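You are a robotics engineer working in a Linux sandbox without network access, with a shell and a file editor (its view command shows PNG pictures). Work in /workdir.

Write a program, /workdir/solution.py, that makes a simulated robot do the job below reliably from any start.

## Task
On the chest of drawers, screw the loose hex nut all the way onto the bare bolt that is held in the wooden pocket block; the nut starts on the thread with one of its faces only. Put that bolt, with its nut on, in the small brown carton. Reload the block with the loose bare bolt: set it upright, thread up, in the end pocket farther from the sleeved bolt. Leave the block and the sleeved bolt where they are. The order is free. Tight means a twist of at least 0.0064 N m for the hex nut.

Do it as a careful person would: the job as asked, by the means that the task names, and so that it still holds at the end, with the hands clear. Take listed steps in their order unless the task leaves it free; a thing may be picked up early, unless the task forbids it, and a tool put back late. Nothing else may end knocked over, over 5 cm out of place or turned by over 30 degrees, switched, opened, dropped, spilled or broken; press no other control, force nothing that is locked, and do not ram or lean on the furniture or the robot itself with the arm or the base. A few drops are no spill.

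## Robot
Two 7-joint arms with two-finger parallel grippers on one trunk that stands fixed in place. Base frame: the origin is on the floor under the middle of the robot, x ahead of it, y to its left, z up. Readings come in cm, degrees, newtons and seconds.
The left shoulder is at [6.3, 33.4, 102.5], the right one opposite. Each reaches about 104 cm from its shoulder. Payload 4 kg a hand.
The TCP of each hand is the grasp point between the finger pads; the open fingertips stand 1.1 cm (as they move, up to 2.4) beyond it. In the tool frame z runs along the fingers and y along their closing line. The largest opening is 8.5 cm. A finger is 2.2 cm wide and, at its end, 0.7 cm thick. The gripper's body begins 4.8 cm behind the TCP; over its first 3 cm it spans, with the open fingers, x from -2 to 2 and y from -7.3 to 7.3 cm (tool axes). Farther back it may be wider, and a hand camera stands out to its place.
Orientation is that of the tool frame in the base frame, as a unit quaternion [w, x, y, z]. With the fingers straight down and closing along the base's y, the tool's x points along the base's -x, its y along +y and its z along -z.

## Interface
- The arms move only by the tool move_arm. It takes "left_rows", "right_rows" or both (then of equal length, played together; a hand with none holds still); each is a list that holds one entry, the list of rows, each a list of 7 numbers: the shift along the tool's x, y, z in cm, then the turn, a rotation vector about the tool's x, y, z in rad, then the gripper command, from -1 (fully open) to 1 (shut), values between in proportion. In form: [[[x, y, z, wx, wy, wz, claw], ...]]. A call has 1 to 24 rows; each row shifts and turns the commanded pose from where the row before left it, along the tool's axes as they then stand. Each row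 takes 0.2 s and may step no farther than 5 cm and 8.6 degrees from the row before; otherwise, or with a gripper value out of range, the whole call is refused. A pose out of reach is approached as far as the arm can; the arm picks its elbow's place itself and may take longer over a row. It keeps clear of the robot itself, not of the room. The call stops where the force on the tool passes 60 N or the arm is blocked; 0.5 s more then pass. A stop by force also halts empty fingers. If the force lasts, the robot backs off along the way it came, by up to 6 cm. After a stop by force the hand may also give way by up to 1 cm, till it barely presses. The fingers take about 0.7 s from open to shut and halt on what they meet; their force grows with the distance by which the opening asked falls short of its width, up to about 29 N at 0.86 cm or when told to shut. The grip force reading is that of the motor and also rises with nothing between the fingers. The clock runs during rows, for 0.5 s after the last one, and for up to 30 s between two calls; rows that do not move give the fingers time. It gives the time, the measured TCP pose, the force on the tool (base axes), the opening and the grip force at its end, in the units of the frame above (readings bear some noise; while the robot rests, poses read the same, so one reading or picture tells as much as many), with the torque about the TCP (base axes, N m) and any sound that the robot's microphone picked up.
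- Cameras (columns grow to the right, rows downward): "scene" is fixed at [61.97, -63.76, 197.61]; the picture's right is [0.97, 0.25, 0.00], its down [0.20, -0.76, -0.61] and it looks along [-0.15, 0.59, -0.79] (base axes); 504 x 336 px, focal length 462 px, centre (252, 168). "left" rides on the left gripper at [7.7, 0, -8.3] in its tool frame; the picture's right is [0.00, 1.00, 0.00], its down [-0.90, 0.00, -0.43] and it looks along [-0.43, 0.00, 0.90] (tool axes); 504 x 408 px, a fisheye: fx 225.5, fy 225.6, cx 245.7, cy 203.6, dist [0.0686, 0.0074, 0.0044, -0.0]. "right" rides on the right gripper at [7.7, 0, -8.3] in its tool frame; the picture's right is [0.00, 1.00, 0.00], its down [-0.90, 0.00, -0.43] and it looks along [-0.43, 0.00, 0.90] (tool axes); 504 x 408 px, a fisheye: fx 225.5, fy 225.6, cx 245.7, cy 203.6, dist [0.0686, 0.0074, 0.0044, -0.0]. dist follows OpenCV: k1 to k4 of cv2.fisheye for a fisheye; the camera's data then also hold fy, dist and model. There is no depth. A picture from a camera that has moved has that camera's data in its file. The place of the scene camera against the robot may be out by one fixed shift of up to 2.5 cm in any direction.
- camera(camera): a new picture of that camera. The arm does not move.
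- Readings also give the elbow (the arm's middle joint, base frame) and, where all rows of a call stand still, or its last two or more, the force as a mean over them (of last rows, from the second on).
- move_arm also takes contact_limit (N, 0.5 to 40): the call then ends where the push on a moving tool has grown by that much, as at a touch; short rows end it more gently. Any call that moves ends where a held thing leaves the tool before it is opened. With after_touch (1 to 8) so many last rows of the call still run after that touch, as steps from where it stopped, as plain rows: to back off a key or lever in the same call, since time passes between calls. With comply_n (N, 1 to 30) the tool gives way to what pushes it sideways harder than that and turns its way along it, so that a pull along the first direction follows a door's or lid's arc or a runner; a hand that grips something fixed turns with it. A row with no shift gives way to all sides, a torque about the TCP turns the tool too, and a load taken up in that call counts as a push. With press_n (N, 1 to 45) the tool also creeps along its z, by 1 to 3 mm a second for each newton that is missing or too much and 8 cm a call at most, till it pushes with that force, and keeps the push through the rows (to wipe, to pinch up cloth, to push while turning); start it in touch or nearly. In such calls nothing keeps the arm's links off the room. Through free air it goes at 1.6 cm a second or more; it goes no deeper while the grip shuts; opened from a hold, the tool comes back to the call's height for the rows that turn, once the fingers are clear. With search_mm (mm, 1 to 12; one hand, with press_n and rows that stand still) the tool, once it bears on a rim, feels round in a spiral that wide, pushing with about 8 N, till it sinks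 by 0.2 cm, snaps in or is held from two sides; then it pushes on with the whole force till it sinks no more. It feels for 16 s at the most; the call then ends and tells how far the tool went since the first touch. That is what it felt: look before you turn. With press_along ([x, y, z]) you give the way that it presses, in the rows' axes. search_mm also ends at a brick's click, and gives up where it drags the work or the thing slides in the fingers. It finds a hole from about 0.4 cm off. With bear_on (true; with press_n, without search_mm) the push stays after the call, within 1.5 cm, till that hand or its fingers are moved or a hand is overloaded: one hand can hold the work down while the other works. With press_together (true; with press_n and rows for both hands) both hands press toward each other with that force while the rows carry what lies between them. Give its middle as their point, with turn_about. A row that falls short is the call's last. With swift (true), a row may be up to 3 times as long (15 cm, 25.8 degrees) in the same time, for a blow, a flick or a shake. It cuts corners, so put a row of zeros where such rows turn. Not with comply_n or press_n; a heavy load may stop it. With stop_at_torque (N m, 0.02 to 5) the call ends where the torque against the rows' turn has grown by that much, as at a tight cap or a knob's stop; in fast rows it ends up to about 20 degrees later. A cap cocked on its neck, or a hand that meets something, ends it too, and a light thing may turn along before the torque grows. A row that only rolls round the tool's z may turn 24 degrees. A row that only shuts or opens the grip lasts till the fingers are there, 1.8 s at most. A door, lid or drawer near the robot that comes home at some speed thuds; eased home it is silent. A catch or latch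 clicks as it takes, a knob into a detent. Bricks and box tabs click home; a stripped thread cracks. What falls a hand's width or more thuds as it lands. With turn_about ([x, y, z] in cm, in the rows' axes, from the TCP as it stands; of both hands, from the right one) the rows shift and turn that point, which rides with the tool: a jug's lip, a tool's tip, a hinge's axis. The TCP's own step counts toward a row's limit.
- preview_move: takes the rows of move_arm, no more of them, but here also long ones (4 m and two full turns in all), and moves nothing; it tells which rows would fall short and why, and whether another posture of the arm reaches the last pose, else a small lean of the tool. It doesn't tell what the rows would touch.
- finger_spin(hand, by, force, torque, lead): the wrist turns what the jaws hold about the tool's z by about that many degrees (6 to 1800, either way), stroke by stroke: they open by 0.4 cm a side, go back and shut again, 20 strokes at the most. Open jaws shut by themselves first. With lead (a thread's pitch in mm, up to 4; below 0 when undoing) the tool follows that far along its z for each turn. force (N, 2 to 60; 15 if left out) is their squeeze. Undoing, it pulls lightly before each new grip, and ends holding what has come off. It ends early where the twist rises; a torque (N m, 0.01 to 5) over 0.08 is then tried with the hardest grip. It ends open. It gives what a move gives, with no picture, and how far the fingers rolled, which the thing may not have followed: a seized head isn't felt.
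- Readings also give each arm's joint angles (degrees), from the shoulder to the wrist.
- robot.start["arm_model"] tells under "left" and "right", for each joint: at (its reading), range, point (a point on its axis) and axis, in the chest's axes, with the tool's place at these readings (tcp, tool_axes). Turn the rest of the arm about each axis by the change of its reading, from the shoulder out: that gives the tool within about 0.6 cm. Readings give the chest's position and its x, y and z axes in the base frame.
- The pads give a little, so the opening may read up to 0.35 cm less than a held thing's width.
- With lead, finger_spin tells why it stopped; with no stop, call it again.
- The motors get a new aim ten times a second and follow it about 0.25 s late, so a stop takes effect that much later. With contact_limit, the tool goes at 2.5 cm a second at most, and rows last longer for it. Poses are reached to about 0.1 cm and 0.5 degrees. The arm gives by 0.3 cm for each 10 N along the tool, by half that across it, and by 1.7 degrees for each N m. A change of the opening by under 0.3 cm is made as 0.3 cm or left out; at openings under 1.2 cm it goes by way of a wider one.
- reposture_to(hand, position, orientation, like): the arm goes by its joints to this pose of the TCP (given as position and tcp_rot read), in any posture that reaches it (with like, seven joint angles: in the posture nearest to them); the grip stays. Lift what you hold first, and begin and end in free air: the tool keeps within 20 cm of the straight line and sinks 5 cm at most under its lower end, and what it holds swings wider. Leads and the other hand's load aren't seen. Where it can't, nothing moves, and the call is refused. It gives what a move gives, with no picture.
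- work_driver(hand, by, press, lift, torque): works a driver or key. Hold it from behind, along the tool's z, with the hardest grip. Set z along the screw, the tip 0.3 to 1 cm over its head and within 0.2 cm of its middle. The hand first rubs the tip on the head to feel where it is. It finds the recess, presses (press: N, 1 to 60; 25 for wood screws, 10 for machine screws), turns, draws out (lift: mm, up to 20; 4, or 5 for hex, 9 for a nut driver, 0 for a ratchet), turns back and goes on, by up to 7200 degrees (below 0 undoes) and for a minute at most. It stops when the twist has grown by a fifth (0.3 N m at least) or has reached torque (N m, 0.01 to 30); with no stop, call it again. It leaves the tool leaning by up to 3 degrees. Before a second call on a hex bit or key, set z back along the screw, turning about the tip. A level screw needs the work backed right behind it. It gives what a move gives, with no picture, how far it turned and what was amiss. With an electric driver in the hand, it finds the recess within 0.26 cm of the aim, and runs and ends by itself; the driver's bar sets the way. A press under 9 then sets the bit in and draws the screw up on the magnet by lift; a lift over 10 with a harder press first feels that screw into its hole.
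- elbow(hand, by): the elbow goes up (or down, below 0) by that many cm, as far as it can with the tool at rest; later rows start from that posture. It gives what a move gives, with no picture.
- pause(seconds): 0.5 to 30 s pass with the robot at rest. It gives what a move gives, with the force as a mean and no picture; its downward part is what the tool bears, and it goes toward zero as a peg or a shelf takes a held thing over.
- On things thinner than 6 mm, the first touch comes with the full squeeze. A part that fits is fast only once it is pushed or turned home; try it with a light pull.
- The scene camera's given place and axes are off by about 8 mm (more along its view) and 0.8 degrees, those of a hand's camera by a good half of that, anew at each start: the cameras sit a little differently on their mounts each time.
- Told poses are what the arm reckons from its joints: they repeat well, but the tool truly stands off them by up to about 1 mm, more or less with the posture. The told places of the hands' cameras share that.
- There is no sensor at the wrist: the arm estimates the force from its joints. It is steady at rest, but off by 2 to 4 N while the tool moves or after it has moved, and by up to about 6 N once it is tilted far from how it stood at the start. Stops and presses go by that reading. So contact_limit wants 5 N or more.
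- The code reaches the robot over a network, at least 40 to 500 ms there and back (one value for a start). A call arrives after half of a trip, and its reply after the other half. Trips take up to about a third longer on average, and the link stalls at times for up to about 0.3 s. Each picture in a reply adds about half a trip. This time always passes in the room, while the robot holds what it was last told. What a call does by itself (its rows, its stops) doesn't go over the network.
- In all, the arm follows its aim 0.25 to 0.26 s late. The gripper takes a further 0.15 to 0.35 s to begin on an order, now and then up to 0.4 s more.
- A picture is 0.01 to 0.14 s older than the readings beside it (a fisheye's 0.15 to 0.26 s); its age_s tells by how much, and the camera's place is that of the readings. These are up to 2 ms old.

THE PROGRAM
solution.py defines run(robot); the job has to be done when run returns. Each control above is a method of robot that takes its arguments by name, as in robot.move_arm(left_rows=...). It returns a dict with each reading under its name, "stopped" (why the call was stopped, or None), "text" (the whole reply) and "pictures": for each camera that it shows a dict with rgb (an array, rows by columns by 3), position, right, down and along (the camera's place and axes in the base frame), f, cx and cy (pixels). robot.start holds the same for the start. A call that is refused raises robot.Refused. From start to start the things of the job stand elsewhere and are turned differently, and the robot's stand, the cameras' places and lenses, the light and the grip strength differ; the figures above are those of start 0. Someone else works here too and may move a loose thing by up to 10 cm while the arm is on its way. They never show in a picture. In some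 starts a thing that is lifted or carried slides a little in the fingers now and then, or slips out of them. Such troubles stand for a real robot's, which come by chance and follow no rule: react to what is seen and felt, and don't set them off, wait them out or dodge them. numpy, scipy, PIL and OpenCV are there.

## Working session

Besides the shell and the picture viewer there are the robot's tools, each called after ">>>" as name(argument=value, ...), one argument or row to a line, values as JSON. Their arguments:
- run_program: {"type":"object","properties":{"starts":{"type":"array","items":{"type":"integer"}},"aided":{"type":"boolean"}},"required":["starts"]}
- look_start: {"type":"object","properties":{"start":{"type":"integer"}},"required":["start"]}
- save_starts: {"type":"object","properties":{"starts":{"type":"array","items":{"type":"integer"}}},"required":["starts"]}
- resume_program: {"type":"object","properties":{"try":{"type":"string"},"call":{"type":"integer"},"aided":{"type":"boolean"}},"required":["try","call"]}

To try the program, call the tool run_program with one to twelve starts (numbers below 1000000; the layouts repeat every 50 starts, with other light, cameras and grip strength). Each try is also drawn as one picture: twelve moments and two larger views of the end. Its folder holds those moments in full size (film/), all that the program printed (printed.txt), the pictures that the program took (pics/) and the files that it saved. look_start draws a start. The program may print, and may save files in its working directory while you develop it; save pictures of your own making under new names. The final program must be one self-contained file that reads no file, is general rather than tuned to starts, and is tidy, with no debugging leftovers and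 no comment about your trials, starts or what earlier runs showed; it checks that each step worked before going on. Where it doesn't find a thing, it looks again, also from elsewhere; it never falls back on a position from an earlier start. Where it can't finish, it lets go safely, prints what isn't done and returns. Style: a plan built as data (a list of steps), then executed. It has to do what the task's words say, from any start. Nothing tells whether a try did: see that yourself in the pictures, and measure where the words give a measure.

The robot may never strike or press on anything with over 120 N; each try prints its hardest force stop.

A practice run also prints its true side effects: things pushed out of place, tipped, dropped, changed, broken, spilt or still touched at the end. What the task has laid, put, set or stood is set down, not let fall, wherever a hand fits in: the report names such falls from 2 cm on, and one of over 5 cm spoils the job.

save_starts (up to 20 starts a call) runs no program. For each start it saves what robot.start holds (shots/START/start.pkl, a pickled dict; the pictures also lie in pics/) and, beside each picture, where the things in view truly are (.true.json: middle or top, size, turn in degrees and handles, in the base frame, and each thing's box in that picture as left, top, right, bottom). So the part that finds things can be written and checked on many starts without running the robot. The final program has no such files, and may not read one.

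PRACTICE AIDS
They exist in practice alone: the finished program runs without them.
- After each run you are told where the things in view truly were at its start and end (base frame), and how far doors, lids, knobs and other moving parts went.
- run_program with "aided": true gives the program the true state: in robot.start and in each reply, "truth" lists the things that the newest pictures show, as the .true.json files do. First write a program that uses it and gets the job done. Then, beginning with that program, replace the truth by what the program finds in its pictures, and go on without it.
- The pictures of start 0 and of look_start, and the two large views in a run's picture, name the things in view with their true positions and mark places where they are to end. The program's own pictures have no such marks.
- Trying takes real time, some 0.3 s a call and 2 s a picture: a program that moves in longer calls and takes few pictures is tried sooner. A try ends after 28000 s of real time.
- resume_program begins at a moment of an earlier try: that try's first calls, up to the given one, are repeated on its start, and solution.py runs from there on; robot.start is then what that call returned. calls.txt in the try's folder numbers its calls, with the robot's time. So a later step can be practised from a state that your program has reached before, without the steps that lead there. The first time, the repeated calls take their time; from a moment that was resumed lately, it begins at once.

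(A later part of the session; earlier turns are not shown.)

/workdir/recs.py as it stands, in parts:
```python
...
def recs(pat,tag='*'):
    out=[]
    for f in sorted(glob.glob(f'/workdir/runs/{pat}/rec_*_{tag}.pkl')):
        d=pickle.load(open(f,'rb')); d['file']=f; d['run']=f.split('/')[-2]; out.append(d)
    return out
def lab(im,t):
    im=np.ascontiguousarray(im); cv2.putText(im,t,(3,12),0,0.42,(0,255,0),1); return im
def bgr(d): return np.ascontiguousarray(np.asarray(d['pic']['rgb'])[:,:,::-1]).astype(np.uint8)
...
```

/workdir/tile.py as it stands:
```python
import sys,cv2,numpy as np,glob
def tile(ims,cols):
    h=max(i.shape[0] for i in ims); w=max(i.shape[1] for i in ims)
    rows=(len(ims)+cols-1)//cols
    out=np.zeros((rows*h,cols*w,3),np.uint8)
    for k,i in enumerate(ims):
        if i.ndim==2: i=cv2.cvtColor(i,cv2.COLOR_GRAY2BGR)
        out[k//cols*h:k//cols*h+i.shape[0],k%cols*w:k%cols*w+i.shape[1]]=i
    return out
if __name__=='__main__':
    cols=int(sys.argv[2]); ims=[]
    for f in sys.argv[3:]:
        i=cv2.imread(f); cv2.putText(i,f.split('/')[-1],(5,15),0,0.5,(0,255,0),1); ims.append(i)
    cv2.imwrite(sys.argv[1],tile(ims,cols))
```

```bash
cd /workdir; cat src/view.py; cat src/block.py
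```

```text
from src.motion import *

LIGHT, PINK, WARM = range(3)


def fingertip(gap):
    """How far the fingertips stand beyond the TCP."""
    return np.sqrt(5.715 ** 2 - ((gap - 1.3) / 2) ** 2) - 3.335


def finger_parts(gap):
    """Convex pieces of the two fingers, each as its corners in the tool frame."""
    half, tip = gap / 2, fingertip(gap)
    outlines = [(1.1, [(half, tip), (half + 0.7, tip), (half + 1.25, tip - 0.7), (half + 1.25, tip - 3.75),
                       (half, tip - 3.75)]),
                (1.4, [(half + 0.2, tip - 3.5), (half + 1.6, tip - 3.5), (half + 3.0, tip - 4.4),
                       (half + 3.0, tip - 5.4), (half + 0.2, tip - 5.4)]),
                (2.0, [(half, tip - 4.8), (half + 3.0, tip - 4.8), (7.0, -6.5), (7.0, -8.0), (0.5, -8.0), (0.5, -6.5)])]
    return [np.array([(x, side * y, z) for x in (-width, width) for y, z in outline])
            for width, outline in outlines for side in (-1, 1)]


def grid(*ranges):
    """All combinations of the given values, one per row."""
    return np.stack(np.meshgrid(*ranges, indexing="ij"), -1).reshape(-1, len(ranges))


def steps(reach, step):
    return np.arange(-reach, reach + step / 2, step)


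def climb(score, start, step, halvings=3):
    """Pattern search for the best parameters; `score` rates many rows of parameters at once."""
    best, step = np.array(start, float), np.array(step, float)
    pattern = grid(*[[0, -1, 1]] * len(best))
    for _ in range(60):
        scores = score(best + pattern * step)
        index = int(np.argmax(scores))
        best = best + pattern[index] * step
        if index == 0:
            step, halvings = step / 2, halvings - 1
            if halvings < 0:
                break
    return best, float(scores[index])


def search(score, start, reach, step, halvings=3):
    """A grid search round `start`, refined by climbing."""
    trials = np.array(start) + grid(*[steps(r, s) for r, s in zip(reach, step)])
    scores = np.concatenate([score(part) for part in np.array_split(trials, len(trials) // 4000 + 1)])
    return climb(score, trials[np.argmax(scores)], np.array(step) / 2, halvings)


class View:
    """One picture of a hand's camera, as lightness, pinkness and warmth, scaled so that wood is (1, 0, 0)."""

    def __init__(self, picture, arm, offset):
        self.lens = picture
        self.axes = np.array([picture[key] for key in ("right", "down", "along")])
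        self.tcp, self.tool, self.gap = arm.tcp, arm.axes, arm.gap
        self.place = picture["position"] + self.tool @ offset
        rgb = cv2.GaussianBlur(picture["rgb"].astype(np.float32), (0, 0), 0.6)
        warmth = (rgb[..., 0] - rgb[..., 2]) / (rgb.sum(-1) + 150)
        wood = np.median(rgb[warmth >= 0.6 * np.percentile(warmth, 93)], axis=0)
        red, green, blue = cv2.split(rgb / wood)
        self.image = cv2.merge([(red + green + blue) / 3, (red + blue) / 2 - green, red - blue])
        self.free = np.zeros(red.shape, np.float32)
        cv2.circle(self.free, (int(picture["cx"]), int(picture["cy"])), 262, 1.0, -1)
        for part in finger_parts(self.gap):
            cv2.fillConvexPoly(self.free, cv2.convexHull(self.pixels(self.from_tool(part)).astype(np.int32)), 0.0)

    def from_tool(self, points):
        return self.tcp + points @ self.tool.T

    def pixels(self, points):
        x, y, z = np.moveaxis((points - self.place) @ self.axes.T, -1, 0)
        radius = np.hypot(x, y) + 1e-9
        angle = np.arctan2(radius, z)
        scale = angle * np.polyval([*self.lens["dist"][::-1], 1], angle ** 2) / radius
        return np.stack([self.lens["cx"] + self.lens["f"] * x * scale, self.lens["cy"] + self.lens["fy"] * y * scale], -1)

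    def rays(self, pixels):
        lens = self.lens
        matrix = np.array([[lens["f"], 0, lens["cx"]], [0, lens["fy"], lens["cy"]], [0, 0, 1]])
        flat = cv2.fisheye.undistortPoints(np.reshape(pixels, (-1, 1, 2)).astype(float), matrix, lens["dist"])[:, 0]
        return np.c_[flat, np.ones(len(flat))] @ self.axes

    def read(self, image, pixels):
        flat = pixels.reshape(-1, pixels.shape[-2], 2).astype(np.float32)
        values = cv2.remap(image, flat, None, cv2.INTER_LINEAR, borderMode=cv2.BORDER_CONSTANT)
        return values.reshape(pixels.shape[:-1] + image.shape[2:])

    def colour(self, points):
        return self.read(self.image, self.pixels(points))

    def sees(self, points):
        """Which points are in the picture and not behind the fingers."""
        return self.read(self.free, self.pixels(points)) > 0.99

    def step_across(self, points, outward, width=1.0):
        """Colour just outside an outline less the colour just inside it, `width` pixels to each side."""
        middle = self.pixels(points)
        along = self.pixels(points + 0.05 * outward) - middle
        along *= width / (np.linalg.norm(along, axis=-1, keepdims=True) + 1e-9)
        return self.read(self.image, middle + along) - self.read(self.image, middle - along)


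def pad_outline(gap):
    """Points on the pads' edges as the hand's camera sees them, with the way out of the pad at each."""
    half, tip, points, outward = gap / 2, fingertip(gap), [], []
    edges = [((1.1, half + 0.1, tip), (1.1, half + 0.6, tip), (0, 0, 1), 8),
             ((0.8, half, tip), (-0.8, half, tip), (0, -1, 0), 8),
             ((-1.1, half, tip - 0.4), (-1.1, half, tip - 3.0), (0, -1, 0), 8),
             ((1.1, half + 0.7, tip - 0.1), (1.1, half + 0.7, tip - 0.5), (0, 1, 0), 4)]
    for side in ([1, 1, 1], [1, -1, 1]):
        for start, end, normal, count in edges:
            points += list(np.linspace(start, end, count) * side)
            outward += [np.multiply(normal, side)] * count
    return np.array(points), np.array(outward)


def camera_offset(views):
    """Where the camera truly sits against its told place (tool axes), from the finger pads in its pictures."""
    def score(offsets, width=1.0):
        total = 0
        for view in views:
            points, outward = pad_outline(view.gap)
            rise = view.step_across(view.from_tool(points - offsets[:, None]), outward @ view.tool.T, width)
            total += np.tanh(rise[..., LIGHT] / 0.6).mean(-1) / len(views)
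        return total

    rough, _ = search(lambda offsets: score(offsets, 2.0), np.zeros(3), [1.2] * 3, [0.15] * 3, 0)
    return climb(score, rough, [0.06] * 3)
from src.view import *

POCKETS, POCKET_PITCH, POCKET_SIDE, POCKET_DEPTH = 6, 5.0, 1.3, 1.2
BLOCK_SIZE = np.array([32.0, 7.0, 2.4])
BOLT_LENGTH, SHANK_RADIUS, FOOT_RADIUS = 6.5, 0.4, 0.6
BOLT_RISE = BOLT_LENGTH - POCKET_DEPTH


def placed(poses, points):
    """Points of a thing at several poses (x, y, z, yaw), shaped poses by points by 3."""
    poses = np.atleast_2d(poses)
    cos, sin = np.cos(np.radians(poses[:, 3:4])), np.sin(np.radians(poses[:, 3:4]))
    x, y, z = np.transpose(points)
    return np.stack([x * cos - y * sin, x * sin + y * cos, z + 0 * cos], -1) + poses[:, None, :3]


def polygon(corners, count, z=0.0):
    """Points along the sides of a level anticlockwise polygon and the way out of it at each."""
    corners = np.c_[corners, np.full(len(corners), z)]
    sides = np.roll(corners, -1, 0) - corners
    share = (np.arange(count) + 1) / (count + 1)
    points = corners[:, None] + sides[:, None] * share[:, None]
    outward = np.cross(sides, UP) / np.linalg.norm(sides, axis=1, keepdims=True)
    return points.reshape(-1, 3), np.repeat(outward, count, 0)


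def rectangle(length, width, count, z=0.0):
    return polygon(np.array([(1, -1), (1, 1), (-1, 1), (-1, -1)]) * [length / 2, width / 2], count, z)


def ring(radius, count=16, z=0.0):
    angles = np.arange(count) * 2 * np.pi / count
    return np.c_[radius * np.cos(angles), radius * np.sin(angles), np.full(count, z)]


def outline_step(view, poses, points, outward, width=1.0):
    """The colour step across a thing's outline at each of several poses."""
    return view.step_across(placed(poses, points), placed(np.atleast_2d(poses) * [0, 0, 0, 1], outward), width)


POCKET_PLACES = np.outer(np.arange(POCKETS) - (POCKETS - 1) / 2, [POCKET_PITCH, 0, 0])


def empty_pockets(view, block):
    """How plainly each pocket shows as an empty dark square, from 0 to 1."""
    inside = placed(block, (POCKET_PLACES[:, None] + np.r_[ring(0.3, 8), [[0, 0, 0]]]).reshape(-1, 3)).reshape(POCKETS, -1, 3)
    around = placed(block, (POCKET_PLACES[:, None] + ring(1.45, 16)).reshape(-1, 3)).reshape(POCKETS, -1, 3)
    dark = np.percentile(view.colour(inside)[..., LIGHT], 75, axis=1)
    light = np.sort(view.colour(around)[..., LIGHT])[:, 1]
    return np.clip(1 - dark / (light + 0.01), 0, 1) * view.sees(around).all(-1)


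def fit_block(view, block, level=None):
    """Refines the pose of the block's top on its empty pockets. `level` fixes its height."""
    used = empty_pockets(view, block) > 0.3
    if used.sum() < 2:
        return None
    points, outward = rectangle(POCKET_SIDE, POCKET_SIDE, 3)
    points, outward = (POCKET_PLACES[used][:, None] + points).reshape(-1, 3), np.tile(outward, (used.sum(), 1))
    middle = placed(block, [POCKET_PLACES[used].mean(0)])[0, 0]
    points = points - POCKET_PLACES[used].mean(0)
    sight = (middle - view.place) / (middle - view.place)[2]

    def poses(rows):
        rise = rows[:, 3:] if level is None else level - middle[2]
        return np.c_[middle + rows[:, :3] * [1, 1, 0] + rise * sight, block[3] + rows[:, 2]]

    best = np.zeros(4 if level is None else 3)
    for width, step in ((2.0, 0.1), (1.0, 0.04)):
        best, _ = climb(lambda rows: outline_step(view, poses(rows), points, outward, width)[..., LIGHT].mean(-1),
                        best, step * np.array([1, 1, 5, 2])[:len(best)], 2)
    pose = poses(best[None])
    return np.r_[placed(pose, [-POCKET_PLACES[used].mean(0)])[0, 0], pose[0, 3]]


def dark_spots(view):
    """Small dark spots on wood: the way to each per cm of drop, and its width on the same scale."""
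    light = view.image[..., LIGHT]
    darkness = 1 - light / (cv2.medianBlur(cv2.convertScaleAbs(light, alpha=100), 41) / 100 + 0.02)
    _, _, stats, centres = cv2.connectedComponentsWithStats((darkness > 0.36).astype(np.uint8))
    keep = (stats[:, 4] >= 5) & (stats[:, 2:4].max(1) < 40) & (view.read(view.free, centres[None])[0] > 0.99)
    centres, areas = centres[keep], stats[keep, 4]
    if not len(centres):
        return np.zeros((0, 3)), np.zeros(0)
    rays = np.array([view.rays(centres + shift) for shift in ([0, 0], [1, 0], [0, 1])])
    steep = rays[0, :, 2] < -0.3 * np.linalg.norm(rays[0], axis=1)
    ways = rays[:, steep] / -rays[:, steep, 2:]
    return ways[0], np.sqrt(areas[steep] * np.abs(np.cross(ways[1] - ways[0], ways[2] - ways[0])[:, 2]))


def pocket_rows(view):
    """Block poses that put three or more dark spots on pockets."""
    ways, widths = dark_spots(view)
    found = []
    for first, second in zip(*np.triu_indices(len(ways), 1)):
        pitch = ways[second] - ways[first]
        drop = POCKET_PITCH / (np.linalg.norm(pitch) + 1e-9)
        fits = np.abs(widths * drop / POCKET_SIDE - 0.95) < 0.45
        if not (8 < drop < 60 and fits[first] and fits[second]):
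            continue
        slots = np.round((ways - ways[first]) @ pitch / (pitch @ pitch))
        miss = np.linalg.norm(ways - ways[first] - np.outer(slots, pitch), axis=1) * drop
        near = fits & (miss < 0.35 + 0.15 * np.abs(slots - 0.5)) & (np.abs(slots - 0.5) < POCKETS - 1)
        if len(set(slots[near])) < 3 or np.ptp(slots[near]) >= POCKETS:
            continue
        pitch, origin = np.polyfit(slots[near], ways[near], 1)
        drop = POCKET_PITCH / np.linalg.norm(pitch)
        for end in np.arange(slots[near].max() - POCKETS + 1, slots[near].min() + 1):
            found.append(np.r_[view.place + drop * (origin + (end + (POCKETS - 1) / 2) * pitch), heading_of(pitch)])
    return found
```

```bash
cd /workdir; cat aid1.py; cat recs.py dev.py
```

```text
import sys,pickle,time
sys.path.insert(0,'/workdir')
from src.motion import *
class Rec:
    def __init__(s,robot): s.r=robot; s.n=0; s.T={}; s.t0=time.time(); s.note(robot.start)
    def note(s,r):
        for t in r.get('truth',[]):
            n=t['name']
            if n=='cone bolt':
                c=np.array(t['centre'])
                if 'B' in s.T and 'L' in s.T: n=min('BL',key=lambda k:np.linalg.norm(c-s.T[k]['centre']))
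                else: n='B' if t['tilt']<45 else 'L'
                if getattr(s,'held',None) and np.linalg.norm(c-s.held[1].tcp)<6: n=s.held[0]
            if 'centre' in t:
                o=s.T.get(n)
                if o and np.linalg.norm(np.array(o['centre'])-t['centre'])>0.35: print('   *',n,o['centre'],o.get('yaw'),o.get('tilt'),'->',t['centre'],t.get('yaw'),t.get('tilt'))
                s.T[n]=t
    def look(s,a,tag,cam=None):
        r=s.r.camera(camera=cam or a.side); s.note(r)
        pic=r['pictures'][cam or a.side]
        pickle.dump(dict(pic=pic,truth=r.get('truth'),known=dict(s.T),tcp=a.tcp,axes=a.axes,gap=a.gap,side=a.side,tag=tag),open(f'rec_{s.n:03d}_{tag}.pkl','wb')); s.n+=1
        return pic
    def c(s,n): return np.array(s.T[n]['centre'],float)
    def show(s,a,tag,*names):
        r=a.reply
        print(f"{tag} t={r['clock']} real={time.time()-s.t0:.0f} err={np.round(a.at(a.pose.hold)-a.pose.point,2)} F={a.force} gap={a.gap} J={a.joints.round().astype(int)}",[(n,s.T[n]['centre'],s.T[n]['yaw'],s.T[n]['tilt']) for n in names],[l for l in r['text'].split('\n') if not l.startswith(('left','right_','chest','clock','right joints'))] or '')
TIP=2.38
def nut_part(rec,a,off):
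    for k in range(3):
        nut=rec.c('hex nut'); h=45+wrap(rec.T['hex nut']['yaw']-45,60)
        low=np.array([-1.1,0,TIP]); z=95.0
        P=Pose(np.r_[nut[:2],z]-0.3*toward(h),h,30,0,low)
        a.go(P.shifted(10*UP-3*toward(h))); rec.look(a,'nut_high')
        a.grip(2.6)
        a.go(P.shifted(2*UP),within=.1); rec.look(a,'nut_low')
        if np.linalg.norm(rec.c('hex nut')-nut)>.2: a.go(P.shifted(10*UP)); continue
        a.go(P.shifted(.5*UP))
        hit=a.feel(P.shifted(-.5*UP)); z=a.at(low)[2]; rec.show(a,f'touch {hit} z={z:.2f}')
        P=P.but(point=np.r_[P.point[:2],z+.05])
        a.go(P.shifted(.3*UP)); a.go(P,within=.06); a.grip(0); rec.look(a,'nut_gripped')
        hold=a.axes.T@(rec.c('hex nut')-a.tcp); hold[1]=0
        P=Pose(a.at(hold),h,30,0,hold); zt=P.point[2]
        a.go(P.shifted(10*UP)); rec.look(a,'nut_lifted'); rec.show(a,'lifted','hex nut')
        if a.gap>1: break
    B=rec.c('B'); top=np.r_[B[:2],zt+7.7]; h0=heading_of(B-[6.3,-33.4,0])
    P=Pose(top,h0+50,30,0,hold)
    a.go(P.shifted(3*UP-4*toward(45)).but(heading=45),within=.1); rec.look(a,'bolt_back')
    a.go(P.shifted(1*UP-2.5*toward(P.heading)),within=.1); rec.look(a,'bolt_near')
    now=a.axes.T@(rec.c('hex nut')-a.tcp); print('hold',hold.round(2),now.round(2))
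    if a.gap<1: print('LOST NUT'); return False
    if np.linalg.norm(now-hold)>.15: hold=now*[1,0,1]; P=P.but(hold=hold)
    P=P.shifted(off*toward(P.heading+30))
    a.go(P.shifted(.6*UP),within=.04); rec.look(a,'over_bolt')
    hit=a.feel(P.shifted(-.6*UP)); rec.show(a,f'on bolt {hit} dz={a.at(hold)[2]-top[2]:.2f}')
    P=P.but(point=np.r_[P.point[:2],a.at(hold)[2]]); a.pose=P
    rec.look(a,'on_bolt'); rec.show(a,'set','hex nut','B')
    down=(P.axes.T@-UP).tolist()
    def stroke(P,n):
        a.play([P]*2+P.way_to(P.but(heading=P.heading-120),3,7.5),press_n=n,press_along=down)
    stroke(P,8); rec.look(a,'first'); rec.show(a,'first','hex nut','B')
    E=P.but(heading=P.heading-120); a.pose=E
    base=hold+E.axes.T@(-6.8*UP)
    L=Pose(E.point-6.3*UP,E.heading,30,0,base)
    a.go(L); a.go(L.but(tilt=39)); rec.look(a,'lean'); rec.show(a,'lean','hex nut','B')
    a.go(L,within=.08); a.go(E,within=.08)
    if rec.T['B']['tilt']<5: print('NOT ENGAGED',off)
    P=Pose(np.r_[B[:2],P.point[2]],P.heading,30,0,np.array([0,0,1.4]))
    log=[]
    for k in range(13):
        a.grip(2.6); a.go(P.but(heading=P.heading-120),P,within=.06)
        if k in (0,4,7,9,10,11,12): rec.look(a,f'open{k}')
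        a.grip(0); g=a.gap
        stroke(P,8 if k<11 else 18); F=a.force[2]; dz=a.at(P.hold)[2]-P.point[2]
        if k in (0,4,7,8,9,10,11,12): rec.note(rec.r.camera(camera=a.side)); 
        n,b=rec.T['hex nut'],rec.T['B']
        log.append((k,g,F,round(dz,2),n['centre'],round((n['yaw']-b['yaw'])%360),b['tilt'])); print(log[-1],[l for l in a.reply['text'].split('\n') if not l.startswith(('left','right_','chest','clock','right joints'))] or '')
        P=P.shifted(-.04*UP*(k<10))
    a.grip(2.6); rec.look(a,'screwed')
    a.go(a.pose.shifted(4*UP)); rec.look(a,'screwed_up')
    return True
def carton_part(rec,a):
    B=rec.c('B'); hold=np.array([0,0,1.6])
    best=max(((a.room([Pose(np.r_[B[:2],110],h,57,0,hold),Pose(np.r_[B[:2],99.9],h,57,0,hold)]),h) for h in (-10,-15)))
    h=best[1]; P=Pose(np.r_[B[:2],99.9],h,57,0,hold); z=P.axes[:,2]
    a.go(P.shifted(-4*z+8*UP)); a.grip(2.6); rec.look(a,'shank_high')
    a.go(P.shifted(-4*z),within=.1); rec.look(a,'shank_near')
    a.go(P,step=1,within=.1); rec.look(a,'shank_at'); a.grip(0); rec.held=('B',a)
    a.go(P.shifted(2*UP),step=.5); a.go(P.shifted(9*UP)); rec.look(a,'shank_lifted'); rec.show(a,'lifted','B')
    C=rec.c('small carton'); yaw=rec.T['small carton']['yaw']
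    opts=[]
    for hh in (wrap(yaw,90)+d for d in (-90,0,90)):
        for roll in (180,-180):
            Q=Pose(np.r_[C[:2],96.7]-.4*toward(hh),hh,25,roll,hold)
            opts.append((min(a.room([Q.shifted(12*UP),Q]),20)+(10 if abs(wrap(hh-yaw,180))>45 else 0),hh,roll,Q))
    print([(round(o[0]),o[1],o[2]) for o in opts])
    Q=max(opts,key=lambda o:o[0])[3]
    a.go(Q.shifted(12*UP).but(roll=Q.roll/2,heading=(Q.heading+h)/2,tilt=35),Q.shifted(12*UP)); rec.look(a,'carton_high'); rec.show(a,'over carton','B','small carton')
    Q=Q.shifted((rec.c('small carton')-C)*[1,1,0])
    a.go(Q.shifted(12*UP),Q.shifted(6*UP)); rec.look(a,'carton_mid')
    a.go(Q,step=1); rec.look(a,'carton_in'); rec.show(a,'in carton','B','small carton')
    a.grip(1.8); a.go(Q.shifted(12*UP)); rec.look(a,'carton_after'); rec.show(a,'left it','B','hex nut','small carton'); rec.held=None
    a.go(Pose(np.r_[C[:2],110]-6*toward(-20),-20,35)); rec.look(a,'carton_check')
def reload_part(rec,a,off):
    low=np.array([-1.1,0,TIP]); t=50
    for k in range(3):
        L=rec.c('L'); h=wrap(rec.T['L']['yaw']+90)
        P=Pose(np.r_[L[:2],95.08]-.3*toward(h),h,t,0,low)
        a.go(P.shifted(10*UP-3*toward(h))); rec.look(a,'loose_high'); a.grip(2.6)
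        a.go(P.shifted(2*UP),within=.1); rec.look(a,'loose_low')
        if np.linalg.norm(rec.c('L')-L)>.2: a.go(P.shifted(10*UP)); continue
        a.go(P,step=.5,within=.08); a.grip(0); rec.held=('L',a); rec.look(a,'loose_gripped'); rec.show(a,'gripped','L')
        hold=a.axes.T@(rec.c('L')+3.25*toward(h)+.1*UP-a.tcp); hold[1]=0
        a.go(P.shifted(10*UP)); rec.look(a,'loose_lifted'); rec.show(a,'lifted','L')
        if a.gap>.5: break
    blk=rec.c('pocket block'); u=toward(rec.T['pocket block']['yaw']); pk=blk-12.5*u+1.2*UP
    Q=Pose(pk,45,90-t+2,180,hold)
    P=P.shifted(10*UP)
    a.go(P.but(roll=180,tilt=Q.tilt,heading=45)); rec.look(a,'rolled'); rec.show(a,'rolled','L')
    a.go(Q.shifted(4*UP)); rec.look(a,'pocket_high')
    a.go(Q.shifted(.5*UP-1.5*u),within=.05); rec.look(a,'pocket_side')
    if a.gap<.5: print('LOST BOLT'); return
    now=a.axes.T@(rec.c('L')-3.25*UP-a.tcp); print('hold',hold.round(2),now.round(2))
    if np.linalg.norm(now-hold)>.15: Q=Q.but(hold=now*[1,0,1])
    Q=Q.shifted(off*toward(20))
    a.go(Q.shifted(.4*UP),within=.04); rec.look(a,'pocket_over'); rec.show(a,'over','L','pocket block')
    hit=a.feel(Q.shifted(-1.5*UP)); dz=a.at(Q.hold)[2]-pk[2]; rec.look(a,'pocket_poke'); rec.show(a,f'poke {hit} dz={dz:.2f}','L','pocket block')
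    if dz>-.6:
        a.play([a.pose]*3,press_n=8,search_mm=4,press_along=(Q.axes.T@-UP).tolist()); dz=a.at(Q.hold)[2]-pk[2]
        rec.look(a,'pocket_search'); rec.show(a,f'search dz={dz:.2f}','L','pocket block')
        a.pose=a.pose.but(point=a.at(Q.hold))
    a.grip(2.6); rec.look(a,'pocket_released'); rec.held=None
    a.go(a.pose.shifted(-4*a.axes[:,2])); rec.look(a,'pocket_back'); rec.show(a,'done','L','pocket block')
    a.go(a.pose.shifted(8*UP))
def run(robot):
    rec=Rec(robot); r,l=Arm(robot,'right'),Arm(robot,'left')
    rng=np.random.default_rng(int(r.tcp[0]*100))
    LP=Pose(np.array([36,28,118.]),-25,40); RS=Pose(np.array([40,-20,118.]),25,40); RP=Pose(np.array([33,-32,118.]),30,40)
    l.reposture(LP,[20,0,0,90,0,60,0]); r.reposture(RS,[20,0,0,90,0,60,0])
    rec.look(l,'survey'); rec.look(r,'survey'); rec.show(l,'L'); rec.show(r,'R','B','L','hex nut','small carton')
    o1=rng.choice([.1,.15,.2,.25]); o2=rng.choice([.1,.2,.3]); print('offsets',o1,o2)
    try:
        ok=nut_part(rec,r,o1)
        r.go(r.pose.shifted(6*UP),RP); rec.look(l,'survey2')
        carton_part(rec,l); l.go(LP)
        r.go(RS); rec.look(r,'survey3'); reload_part(rec,r,o2)
    except Trouble as e: print('TROUBLE',e); rec.show(r,'R'); rec.show(l,'L')
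import pickle,glob,numpy as np,cv2,sys
from tile import tile
def recs(pat,tag='*'):
    out=[]
    for f in sorted(glob.glob(f'/workdir/runs/{pat}/rec_*_{tag}.pkl')):
        d=pickle.load(open(f,'rb')); d['file']=f; d['run']=f.split('/')[-2]; out.append(d)
    return out
def lab(im,t):
    im=np.ascontiguousarray(im); cv2.putText(im,t,(3,12),0,0.42,(0,255,0),1); return im
def bgr(d): return np.ascontiguousarray(np.asarray(d['pic']['rgb'])[:,:,::-1]).astype(np.uint8)
def crop(d,x0=166,y0=150,w=160,h=140,k=2.4): return cv2.resize(bgr(d)[y0:y0+h,x0:x0+w],None,fx=k,fy=k,interpolation=cv2.INTER_CUBIC)
from recs import *
from src.view import *
from types import SimpleNamespace as NS
import collections,time
def view(r,off=np.zeros(3)): return View(r['pic'],NS(tcp=r['tcp'],axes=r['axes'],gap=r['gap']),off)
def draw(im,v,P,k=1,o=(0,0),c=(0,255,0)):
    for u in v.pixels(np.asarray(P,float).reshape(-1,3)):
        cv2.circle(im,(int(((u[0]-o[0]+.5)*k-.5)*16),int(((u[1]-o[1]+.5)*k-.5)*16)),12,c,-1,cv2.LINE_AA,4)
    return im
def byrun(pat):
    G=collections.defaultdict(list)
    for r in recs(pat): G[r['run']].append(r)
    return G
```

```bash
cd /workdir; cat aid3.py | sed -n 20,155p; cat t1.py t2.py tile.py
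```

```text
        pic=r['pictures'][cam or a.side]
        pickle.dump(dict(pic=pic,truth=r.get('truth'),known=dict(s.T),tcp=a.tcp,axes=a.axes,gap=a.gap,side=a.side,tag=tag),open(f'rec_{s.n:03d}_{tag}.pkl','wb')); s.n+=1
        return pic
    def c(s,n): return np.array(s.T[n]['centre'],float)
    def show(s,a,tag,*names):
        r=a.reply
        print(f"{tag} t={r['clock']} real={time.time()-s.t0:.0f} err={np.round(a.at(a.pose.hold)-a.pose.point,2)} F={a.force} gap={a.gap} J={a.joints.round().astype(int)}",[(n,s.T[n]['centre'],s.T[n]['yaw'],s.T[n]['tilt']) for n in names],[l[:90] for l in r['text'].split('\n') if not l.startswith(('left','right_','chest','clock','right joints'))] or '')
TIP=2.38
def nut_part(rec,a,off):
    for k in range(3):
        nut=rec.c('hex nut'); h=45+wrap(rec.T['hex nut']['yaw']-45,60)
        low=np.array([-1.1,0,TIP]); z=95.0
        P=Pose(np.r_[nut[:2],z]-0.3*toward(h),h,30,0,low)
        a.go(P.shifted(10*UP-3*toward(h))); rec.look(a,'nut_high')
        a.grip(2.6)
        a.go(P.shifted(2*UP),within=.1); rec.look(a,'nut_low')
        if np.linalg.norm(rec.c('hex nut')-nut)>.2: a.go(P.shifted(10*UP)); continue
        a.go(P.shifted(.5*UP))
        hit=a.feel(P.shifted(-.5*UP)); z=a.at(low)[2]; rec.show(a,f'touch {hit} z={z:.2f}')
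        P=P.but(point=np.r_[P.point[:2],z+.05])
        a.go(P.shifted(.3*UP)); a.go(P,within=.06); a.grip(0); pass
        hold=a.axes.T@(rec.c('hex nut')-a.tcp); hold[1]=0
        P=Pose(a.at(hold),h,30,0,hold); zt=P.point[2]
        a.go(P.shifted(10*UP)); rec.look(a,'nut_lifted'); rec.show(a,'lifted','hex nut')
        if a.gap>1: break
    B=rec.c('B'); top=np.r_[B[:2],zt+7.7]; h0=heading_of(B-[6.3,-33.4,0])
    P=Pose(top,h0+50,30,0,hold)
    a.go(P.shifted(3*UP-4*toward(45)).but(heading=45),within=.1); rec.look(a,'bolt_back')
    a.go(P.shifted(1*UP-2.5*toward(P.heading)),within=.1); rec.look(a,'bolt_near')
    now=a.axes.T@(rec.c('hex nut')-a.tcp); print('hold',hold.round(2),now.round(2))
    if a.gap<1: print('LOST NUT'); return False
    if np.linalg.norm(now-hold)>.15: hold=now*[1,0,1]; P=P.but(hold=hold)
    P=P.shifted(off*toward(P.heading+30))
    a.go(P.shifted(.6*UP),within=.04); rec.look(a,'over_bolt')
    hit=a.feel(P.shifted(-.6*UP)); rec.show(a,f'on bolt {hit} dz={a.at(hold)[2]-top[2]:.2f}')
    P=P.but(point=np.r_[P.point[:2],a.at(hold)[2]]); a.pose=P
    rec.show(a,'set','hex nut','B')
    down=(P.axes.T@-UP).tolist()
    def stroke(P,n):
        a.play([P]*2+P.way_to(P.but(heading=P.heading-120),3,7.5),press_n=n,press_along=down)
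    stroke(P,8); rec.look(a,'first'); rec.show(a,'first','hex nut','B')
    E=P.but(heading=P.heading-120); a.pose=E
    base=hold+E.axes.T@(-6.8*UP)
    L=Pose(E.point-6.3*UP,E.heading,30,0,base)
    a.go(L); a.go(L.but(tilt=39)); rec.look(a,'lean'); rec.show(a,'lean','hex nut','B')
    a.go(L,within=.08); a.go(E,within=.08)
    if rec.T['B']['tilt']<5: print('NOT ENGAGED',off)
    P=Pose(np.r_[B[:2],P.point[2]],P.heading,30,0,np.array([0,0,1.4]))
    log=[]
    for k in range(1):
        a.grip(2.6); a.go(P.but(heading=P.heading-120),P,within=.06)
        if k in (0,4,7,9,10,11,12): rec.look(a,f'open{k}')
        a.grip(0); g=a.gap
        stroke(P,8 if k<11 else 18); F=a.force[2]; dz=a.at(P.hold)[2]-P.point[2]
        pass
        n,b=rec.T['hex nut'],rec.T['B']
        log.append((k,g,F,round(dz,2),n['centre'],round((n['yaw']-b['yaw'])%360),b['tilt'])); print(log[-1],[l for l in a.reply['text'].split('\n') if not l.startswith(('left','right_','chest','clock','right joints'))] or '')
        P=P.shifted(-.04*UP*(k<10))
    a.grip(2.6)
    a.go(a.pose.shifted(-4*a.axes[:,2])); rec.look(a,'screwed_up')
    return True
def carton_part(rec,a):
    B=rec.c('B'); hold=np.array([0,0,1.6])
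    best=max(((a.room([Pose(np.r_[B[:2],110],h,57,0,hold),Pose(np.r_[B[:2],99.9],h,57,0,hold)]),h) for h in (-10,-15)))
    h=best[1]; P=Pose(np.r_[B[:2],99.9],h,57,0,hold); z=P.axes[:,2]
    a.go(P.shifted(-8*z+6*UP)); rec.look(a,'shank_high'); a.grip(2.6)
    a.go(P.shifted(-4*z),within=.1); rec.look(a,'shank_near')
    a.go(P,step=1,within=.1); a.grip(0); rec.held=('B',a)
    a.go(P.shifted(2*UP),step=.5); a.go(P.shifted(9*UP)); rec.look(a,'shank_lifted'); rec.show(a,'lifted','B')
    C=rec.c('small carton'); yaw=rec.T['small carton']['yaw']
    opts=[]
    for hh in (wrap(yaw-20,90)+20+d for d in (-90,0,90)):
        if not -50<hh<100: continue
        for roll in (180,-180):
            Q=Pose(np.r_[C[:2],97.1]-.4*toward(hh),hh,25,roll,hold)
            opts.append((min(a.room([Q.shifted(12*UP),Q]),20)+(10 if abs(wrap(hh-yaw,180))>45 else 0),hh,roll,Q))
    print([(round(o[0]),o[1],o[2]) for o in opts])
    Q=max(opts,key=lambda o:o[0])[3]
    a.go(Q.shifted(12*UP).but(roll=Q.roll/2,heading=(Q.heading+h)/2,tilt=35),Q.shifted(12*UP)); rec.look(a,'carton_high'); rec.show(a,'over carton','B','small carton')
    Q=Q.shifted((rec.c('small carton')-C)*[1,1,0])
    a.go(Q.shifted(12*UP),Q.shifted(6*UP)); rec.look(a,'carton_mid')
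    a.go(Q,step=1); rec.show(a,'in carton','B','small carton')
    a.grip(1.8); a.go(Q.shifted(12*UP)); rec.show(a,'left it','B','hex nut','small carton'); rec.held=None
    a.go(Pose(np.r_[Q.point[:2],110]-7*toward(10),10,35)); rec.look(a,'carton_check')
def reload_part(rec,a,off):
    low=np.array([-1.1,0,TIP]); t=50
    for k in range(3):
        L=rec.c('L'); h=wrap(rec.T['L']['yaw']+90)
        P=Pose(np.r_[L[:2],95.08]-.3*toward(h),h,t,0,low)
        a.go(P.shifted(10*UP-3*toward(h))); rec.look(a,'loose_high'); a.grip(2.6)
        a.go(P.shifted(2*UP),within=.1); rec.look(a,'loose_low')
        if np.linalg.norm(rec.c('L')-L)>.2: a.go(P.shifted(10*UP)); continue
        a.go(P,step=.5,within=.08); a.grip(0); rec.held=('L',a); rec.show(a,'gripped','L')
        hold=a.axes.T@(rec.c('L')+3.25*toward(h)+.1*UP-a.tcp); hold[1]=0
        a.go(P.shifted(10*UP)); rec.look(a,'loose_lifted'); rec.show(a,'lifted','L')
        if a.gap>.5: break
    blk=rec.c('pocket block'); u=toward(rec.T['pocket block']['yaw']); pk=blk-12.5*u+1.2*UP
    Q=Pose(pk,45,90-t+2,180,hold)
    P=P.shifted(10*UP)
    a.go(P.but(roll=180,tilt=Q.tilt,heading=45)); rec.show(a,'rolled','L')
    a.go(Q.shifted(4*UP)); rec.look(a,'pocket_high')
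    a.go(Q.shifted(.5*UP-1.5*u),within=.05); rec.look(a,'pocket_side')
    if a.gap<.5: print('LOST BOLT'); return
    now=a.axes.T@(rec.c('L')-3.25*UP-a.tcp); print('hold',hold.round(2),now.round(2))
    if np.linalg.norm(now-hold)>.15: Q=Q.but(hold=now*[1,0,1])
    Q=Q.shifted(off*toward(np.random.default_rng(int(off*1e4)).uniform(0,360)))
    a.go(Q.shifted(.4*UP),within=.04); rec.look(a,'pocket_over'); rec.show(a,'over','L','pocket block')
    hit=a.feel(Q.shifted(-1.5*UP)); dz=a.at(Q.hold)[2]-pk[2]; rec.show(a,f'poke {hit} dz={dz:.2f}','L','pocket block')
    if dz>-.6:
        d=toward(0 if off>.15 else 90); Q=Q.shifted(dz*UP)
        rim=Q.hold+Q.axes.T@(.6*d); ln=np.cross(UP,d)*25
        E=Q.but(hold=rim,lean=ln).shifted(.3*d)
        a.go(Q.shifted(.4*UP)); a.go(E.shifted(.3*UP),within=.05); rec.look(a,'lean_over')
        a.play(a.pose.way_to(E.shifted(-.15*UP),.15,5)+[E.shifted(-.15*UP)]); rec.show(a,'dipped')
        S=E.shifted(-.15*UP+.65*d)
        a.play(a.pose.way_to(S,.1,5)); rec.look(a,'lean_pushed'); rec.show(a,'pushed','L','pocket block')
        U=S.but(lean=np.zeros(3)).shifted(.08*d)
        a.play(a.pose.way_to(U,.1,3)); rec.look(a,'lean_up'); rec.show(a,'upright','L','pocket block')
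        hit=a.feel(U.shifted(-1.4*UP)); dz=a.at(Q.hold)[2]-Q.point[2]; rec.look(a,'lean_in'); rec.show(a,f'leanpoke {hit} dz={dz:.2f}','L','pocket block')
    a.grip(2.6); rec.look(a,'pocket_released'); rec.held=None
    a.go(a.pose.shifted(-4*a.axes[:,2])); rec.look(a,'pocket_back'); rec.show(a,'done','L','pocket block')
    a.go(a.pose.shifted(8*UP))
def run(robot):
    sys.stdout=open('log.txt','w',buffering=1)
    rec=Rec(robot); r,l=Arm(robot,'right'),Arm(robot,'left')
    rng=np.random.default_rng(int(r.tcp[0]*100))
    LP=Pose(np.array([36,28,118.]),-25,40); RS=Pose(np.array([40,-20,118.]),25,40); RP=Pose(np.array([33,-32,118.]),30,40)
    l.reposture(LP,[20,0,0,90,0,60,0]); r.reposture(RS,[20,0,0,90,0,60,0])
    rec.look(l,'survey'); rec.look(r,'survey'); rec.T.setdefault('hex nut',dict(centre=list(rec.c('pocket block')-5*toward(135)+10*toward(45)-.9*UP),yaw=45,tilt=0)); rec.show(l,'L'); rec.show(r,'R','B','L','hex nut','small carton')
    o1=rng.choice([0,.1]); o2=rng.uniform(.08,.24); print('offsets',o1,o2)
    try:
        ok=nut_part(rec,r,o1)
        r.go(r.pose.shifted(-5*r.axes[:,2]),RP)
        carton_part(rec,l); l.go(LP)
        r.reposture(RS,[20,0,0,90,0,60,0]); rec.look(r,'survey3'); reload_part(rec,r,o2)
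    except Trouble as e: print('TROUBLE',e); rec.show(r,'R'); rec.show(l,'L')
from dev import *
G=byrun('01[345]*'); ims=[]
D=collections.defaultdict(list)
for run,R in G.items():
    for side in ('right','left'):
        tags=('survey','nut_high','nut_low','nut_lifted','loose_high') if side=='right' else ('survey','shank_high','shank_near','carton_check')
        rs=[r for r in R if r['side']==side and r['tag'] in tags]
        if len(rs)<2: continue
        E={r['tag']:camera_offset([view(r)]) for r in rs}
        ref=E[tags[1]][0]
        for t,(o,s) in E.items(): D[side,t].append(np.r_[o-ref if t!=tags[1] else o,s])
        if len(ims)<4 and side=='right':
            for r in rs[1:3]:
                v=view(r,E[r['tag']][0]); im=crop(r,130,205,240,110,3.2); draw(im,v,v.from_tool(pad_outline(v.gap)[0]),3.2,(130,205)); ims.append(im)
for k,v in D.items(): v=np.array(v); print(k,len(v),'mean',v.mean(0).round(2),'sd',v.std(0).round(2),'max',np.abs(v).max(0).round(2),'minscore',v[:,3].min().round(2))
cv2.imwrite('v/a.png',tile(ims,2))
from dev import *
from src.block import *
import src.view as V
G=byrun('01[345]*')
def trueblock(r):
    c=np.array(r['known']['pocket block']['centre'],float); k=np.round((c[:2]-[52.33,1.41])/3.5355); return np.r_[k*3.5355+[52.33,1.41],97.4,135]
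rows=[];data=[]
for run,R in G.items():
    g={r['tag']:r for r in R if r['side']=='right'}
    if 'bolt_back' not in g: continue
    B=trueblock(g['survey'])
    offs={k:camera_offset([view(g[t]) for t in k])[0] for k in (('nut_high',),('nut_low',),('nut_high','nut_low'))}
    out=[]
    for k,o in offs.items():
        e=[]
        for t in ('bolt_back','bolt_near','over_bolt'):
            v=view(g[t],o); s=B+np.r_[0,0,0,0.]
            s=max((B+[x,y,0,0] for x in steps(.6,.2) for y in steps(.6,.2)),key=lambda b:empty_pockets(v,b).sum())
            f=fit_block(v,s)
            e.append(v.tool.T@(placed(f,POCKET_PLACES)[0,1]-placed(B,POCKET_PLACES)[0,1]))
        out.append(np.mean(e,0))
    rows.append(out); data.append((run,offs[('nut_high','nut_low')]-out[2]))
rows=np.array(rows)
for i,k in enumerate(offs): print(k,'mean',rows[:,i].mean(0).round(3),'sd',rows[:,i].std(0).round(3),'max',np.abs(rows[:,i]-rows[:,i].mean(0)).max(0).round(2))
pickle.dump(dict(data),open('trueoff.pkl','wb'))
import sys,cv2,numpy as np,glob
def tile(ims,cols):
    h=max(i.shape[0] for i in ims); w=max(i.shape[1] for i in ims)
    rows=(len(ims)+cols-1)//cols
    out=np.zeros((rows*h,cols*w,3),np.uint8)
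    for k,i in enumerate(ims):
        if i.ndim==2: i=cv2.cvtColor(i,cv2.COLOR_GRAY2BGR)
        out[k//cols*h:k//cols*h+i.shape[0],k%cols*w:k%cols*w+i.shape[1]]=i
    return out
if __name__=='__main__':
    cols=int(sys.argv[2]); ims=[]
    for f in sys.argv[3:]:
        i=cv2.imread(f); cv2.putText(i,f.split('/')[-1],(5,15),0,0.5,(0,255,0),1); ims.append(i)
    cv2.imwrite(sys.argv[1],tile(ims,cols))
```

```bash
cd /workdir; ls runs/015_start53; cat runs/015_start53/log.txt; ls shots/0 shots/0/pics; cat shots/0/pics/*scene.true.json | head -80
```

```text
calls.txt
film
film.png
log.txt
pics
printed.txt
rec_000_survey.pkl
rec_001_survey.pkl
rec_002_nut_high.pkl
rec_003_nut_low.pkl
rec_004_nut_lifted.pkl
rec_005_bolt_back.pkl
rec_006_bolt_near.pkl
rec_007_over_bolt.pkl
rec_008_first.pkl
rec_009_lean.pkl
rec_010_open0.pkl
rec_011_screwed_up.pkl
solution.py
L t=7.0 real=13 err=[ 0.02 -0.05  0.03] F=[ 0.3  0.2 -0.8] gap=8.53 J=[ 15 -29  13 114 -10  57  26] [] 
R t=14.8 real=13 err=[ 0.   -0.05  0.01] F=[1.1 1.9 0.4] gap=8.53 J=[  5 -21  -6 111 -14  52  19] [('B', [71.8, -10.9, 99.4], 135.0, 0), ('L', [66.0, -20.1, 95.5], -45.0, 92), ('hex nut', [np.float64(73.5066017177982), np.float64(1.4355339059327372), np.float64(95.3)], 45, 0), ('small carton', [63.6, 24.7, 97.5], -15.0, 0)] 
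offsets 0.1 0.16599634869232466
touch True z=95.01 t=27.3 real=23 err=[0. 0. 0.] F=[-0.2  0.3  1.5] gap=2.55 J=[ 18  46 -11  57  -3  49  23] [] ['stopped in row 10 (right hand): the force on the tool changed by as much as was asked; the']
   * hex nut [73.5, 1.4, 95.3] 45.0 0 -> [73.5, 1.4, 105.3] 45.0 0
lifted t=32.9 real=30 err=[-0.06  0.02 -0.07] F=[ 0.2  0.  -1.6] gap=1.35 J=[ 19  45 -11  42  -3  66  21] [('hex nut', [73.5, 1.4, 105.3], 45.0, 0)] 
   * hex nut [73.5, 1.4, 105.3] 45.0 0 -> [69.1, -13.7, 106.1] 45.0 0
   * hex nut [69.1, -13.7, 106.1] 45.0 0 -> [70.9, -13.2, 104.0] 69.0 1
hold [-0.76  0.    2.35] [-0.75 -0.04  2.4 ]
   * hex nut [70.9, -13.2, 104.0] 69.0 1 -> [71.8, -10.7, 103.6] 69.0 0
on bolt True dz=0.03 t=46.9 real=48 err=[0. 0. 0.] F=[-1.   0.4  0.1] gap=1.35 J=[ -2  46 -23  47  -9  73  58] [] ['stopped in row 12 (right hand): the force on the tool changed by as much as was asked; the']
set t=46.9 real=48 err=[0.   0.06 0.  ] F=[-1.   0.4  0.1] gap=1.35 J=[ -2  46 -23  47  -9  73  58] [('hex nut', [71.8, -10.7, 103.6], 69.0, 0), ('B', [71.8, -10.9, 99.4], 135.0, 0)] ['stopped in row 12 (right hand): the force on the tool changed by as much as was asked; the']
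   * hex nut [71.8, -10.7, 103.6] 69.0 0 -> [71.8, -10.9, 102.9] -51.0 0
first t=51.1 real=57 err=[-0.03 -0.04 -0.17] F=[1.7 0.6 8.1] gap=1.35 J=[ 38  55  30  27   5  92 -73] [('hex nut', [71.8, -10.9, 102.9], -51.0, 0), ('B', [71.8, -10.9, 99.4], 134.0, 0)] 
   * B [71.8, -10.9, 99.4] 134.0 0 -> [71.5, -10.5, 100.2] 135.0 9
   * hex nut [71.8, -10.9, 102.9] -51.0 0 -> [71.1, -10.0, 103.6] -50.0 9
lean t=55.1 real=64 err=[-0.    0.04  0.06] F=[ 0.7  0.1 -0.9] gap=1.35 J=[ 45  54  34  34  11  87 -76] [('hex nut', [71.1, -10.0, 103.6], -50.0, 9), ('B', [71.5, -10.5, 100.2], 135.0, 9)] 
   * B [71.5, -10.5, 100.2] 135.0 9 -> [71.8, -10.9, 99.4] 134.0 0
   * hex nut [71.1, -10.0, 103.6] -50.0 9 -> [71.8, -10.9, 102.9] -51.0 0
(0, 1.35, np.float64(9.5), np.float64(-0.09), [71.8, -10.9, 102.9], 175, 0) 
TROUBLE the right arm fell 44.2 cm short
R t=79.8 real=92 err=[36.01 24.35 -7.79] F=[ 0.4  0.4 -0.8] gap=2.6 J=[ 36  61  30   2   3 111 -72] [] ['right hand out of reach, approached as far as the arm can: row 2 (row 2: joint 4 at its en']
L t=7.0 real=92 err=[ 0.02 -0.05  0.03] F=[ 0.3  0.2 -0.8] gap=8.53 J=[ 15 -29  13 114 -10  57  26] [] 
shots/0:
pics
start.pkl

shots/0/pics:
000_left.json
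000_left.png
000_left.true.json
000_right.json
000_right.png
000_right.true.json
000_scene.json
000_scene.png
000_scene.true.json
{"time_s": 0.0, "things": [{"name": "cone bolt", "centre": [61.2, -7.4, 99.4], "size": [1.2, 1.2, 6.5], "yaw": 135.0, "tilt": 0, "foot_top_z": [96.2, 102.7], "box": [312, 222, 318, 237]}, {"name": "small carton", "centre": [57.0, 19.1, 97.5], "size": [13.0, 9.5, 5.0], "yaw": -84.0, "tilt": 0, "foot_top_z": [95.0, 100.0], "box": [296, 125, 336, 175]}, {"name": "cone bolt", "centre": [55.4, -16.5, 95.5], "size": [1.2, 1.2, 6.5], "yaw": -45.0, "tilt": 92, "foot_top_z": [94.5, 96.4], "box": [271, 258, 296, 274]}, {"name": "first pocket of the block", "top": [61.2, -7.4, 96.2], "size": [1.3, 1.3], "yaw": 135.0}, {"name": "flat washer", "centre": [50.6, 3.2, 102.1], "size": [1.8, 1.8, 0.2], "yaw": -165.0, "tilt": 0, "foot_top_z": [102.0, 102.1]}, {"name": "expansion sleeve", "centre": [50.6, 3.2, 99.5], "size": [1.2, 1.2, 5.0], "yaw": -165.0, "tilt": 0, "foot_top_z": [97.0, 102.0], "box": [279, 180, 284, 193]}, {"name": "pocket block", "centre": [52.3, 1.4, 96.2], "size": [32.0, 7.0, 2.4], "yaw": 135.0, "tilt": 0, "foot_top_z": [95.0, 97.4], "box": [244, 151, 334, 256]}]}
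```

```bash
cd /workdir; cat > t3.py <<'E'
from dev import *
ims=[]
for run in ('014_start3','015_start61','015_start84'):
    for r in recs(run,'survey'): ims.append(lab(bgr(r),run+r['side']))
cv2.imwrite('v/a.png',tile(ims,2))
E
python t3.py
```

```text
(no output)
```

View /workdir/v/a.png

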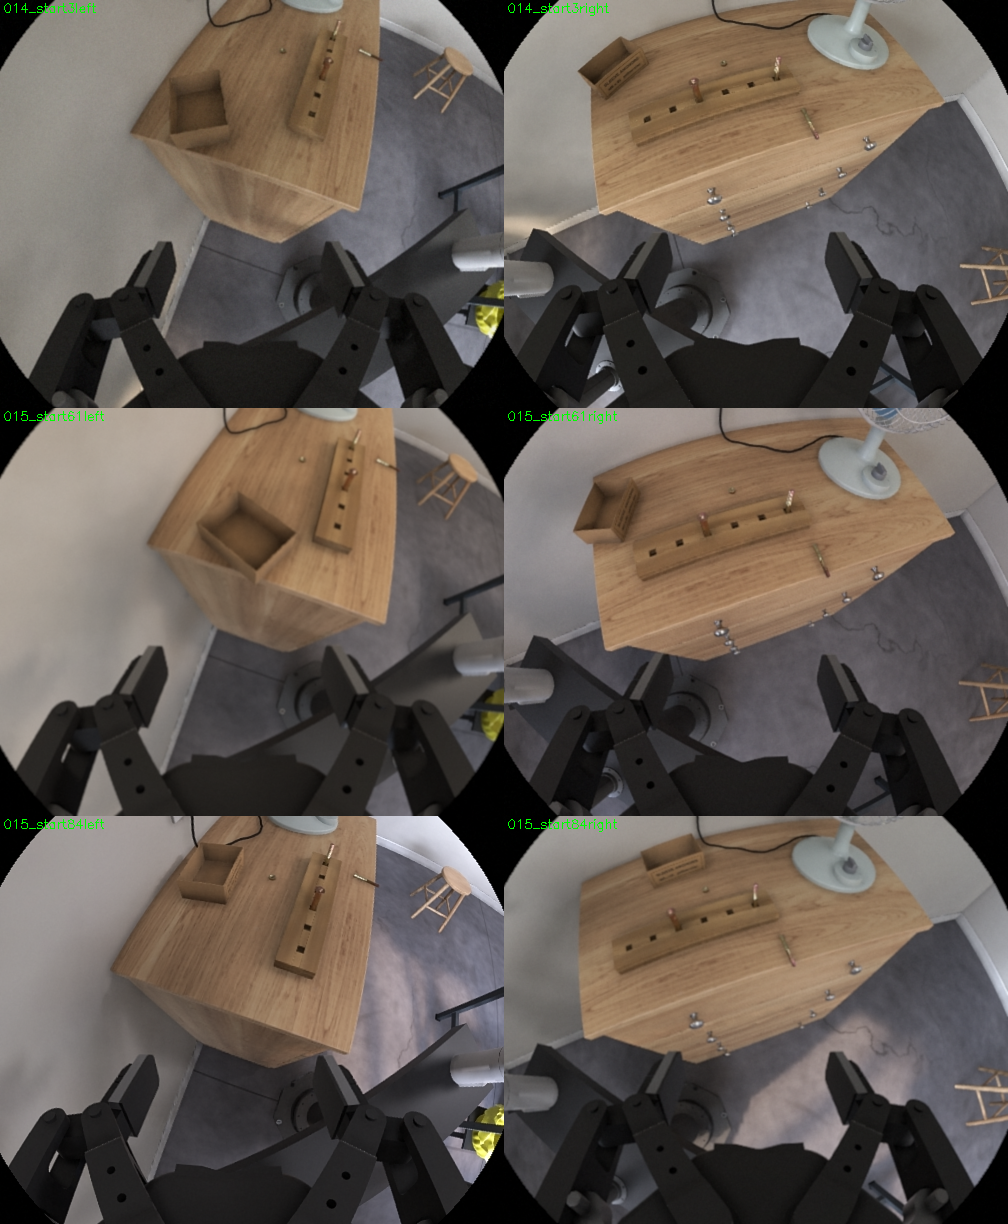

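View /workdir/start0/pics/000_scene.png

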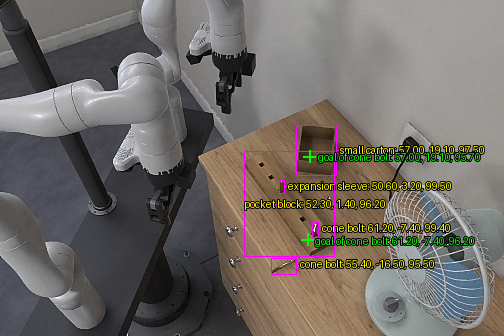

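```bash
cd /workdir; cat > t3.py <<'E'
from dev import *
ims=[]
for tag in ('nut_high','nut_low','bolt_back','bolt_near','lean','open0'):
    r=recs('015_start61',tag)[0]; ims.append(lab(bgr(r),tag))
cv2.imwrite('v/a.png',tile(ims,2))
E
python t3.py
```

```text
(no output)
```

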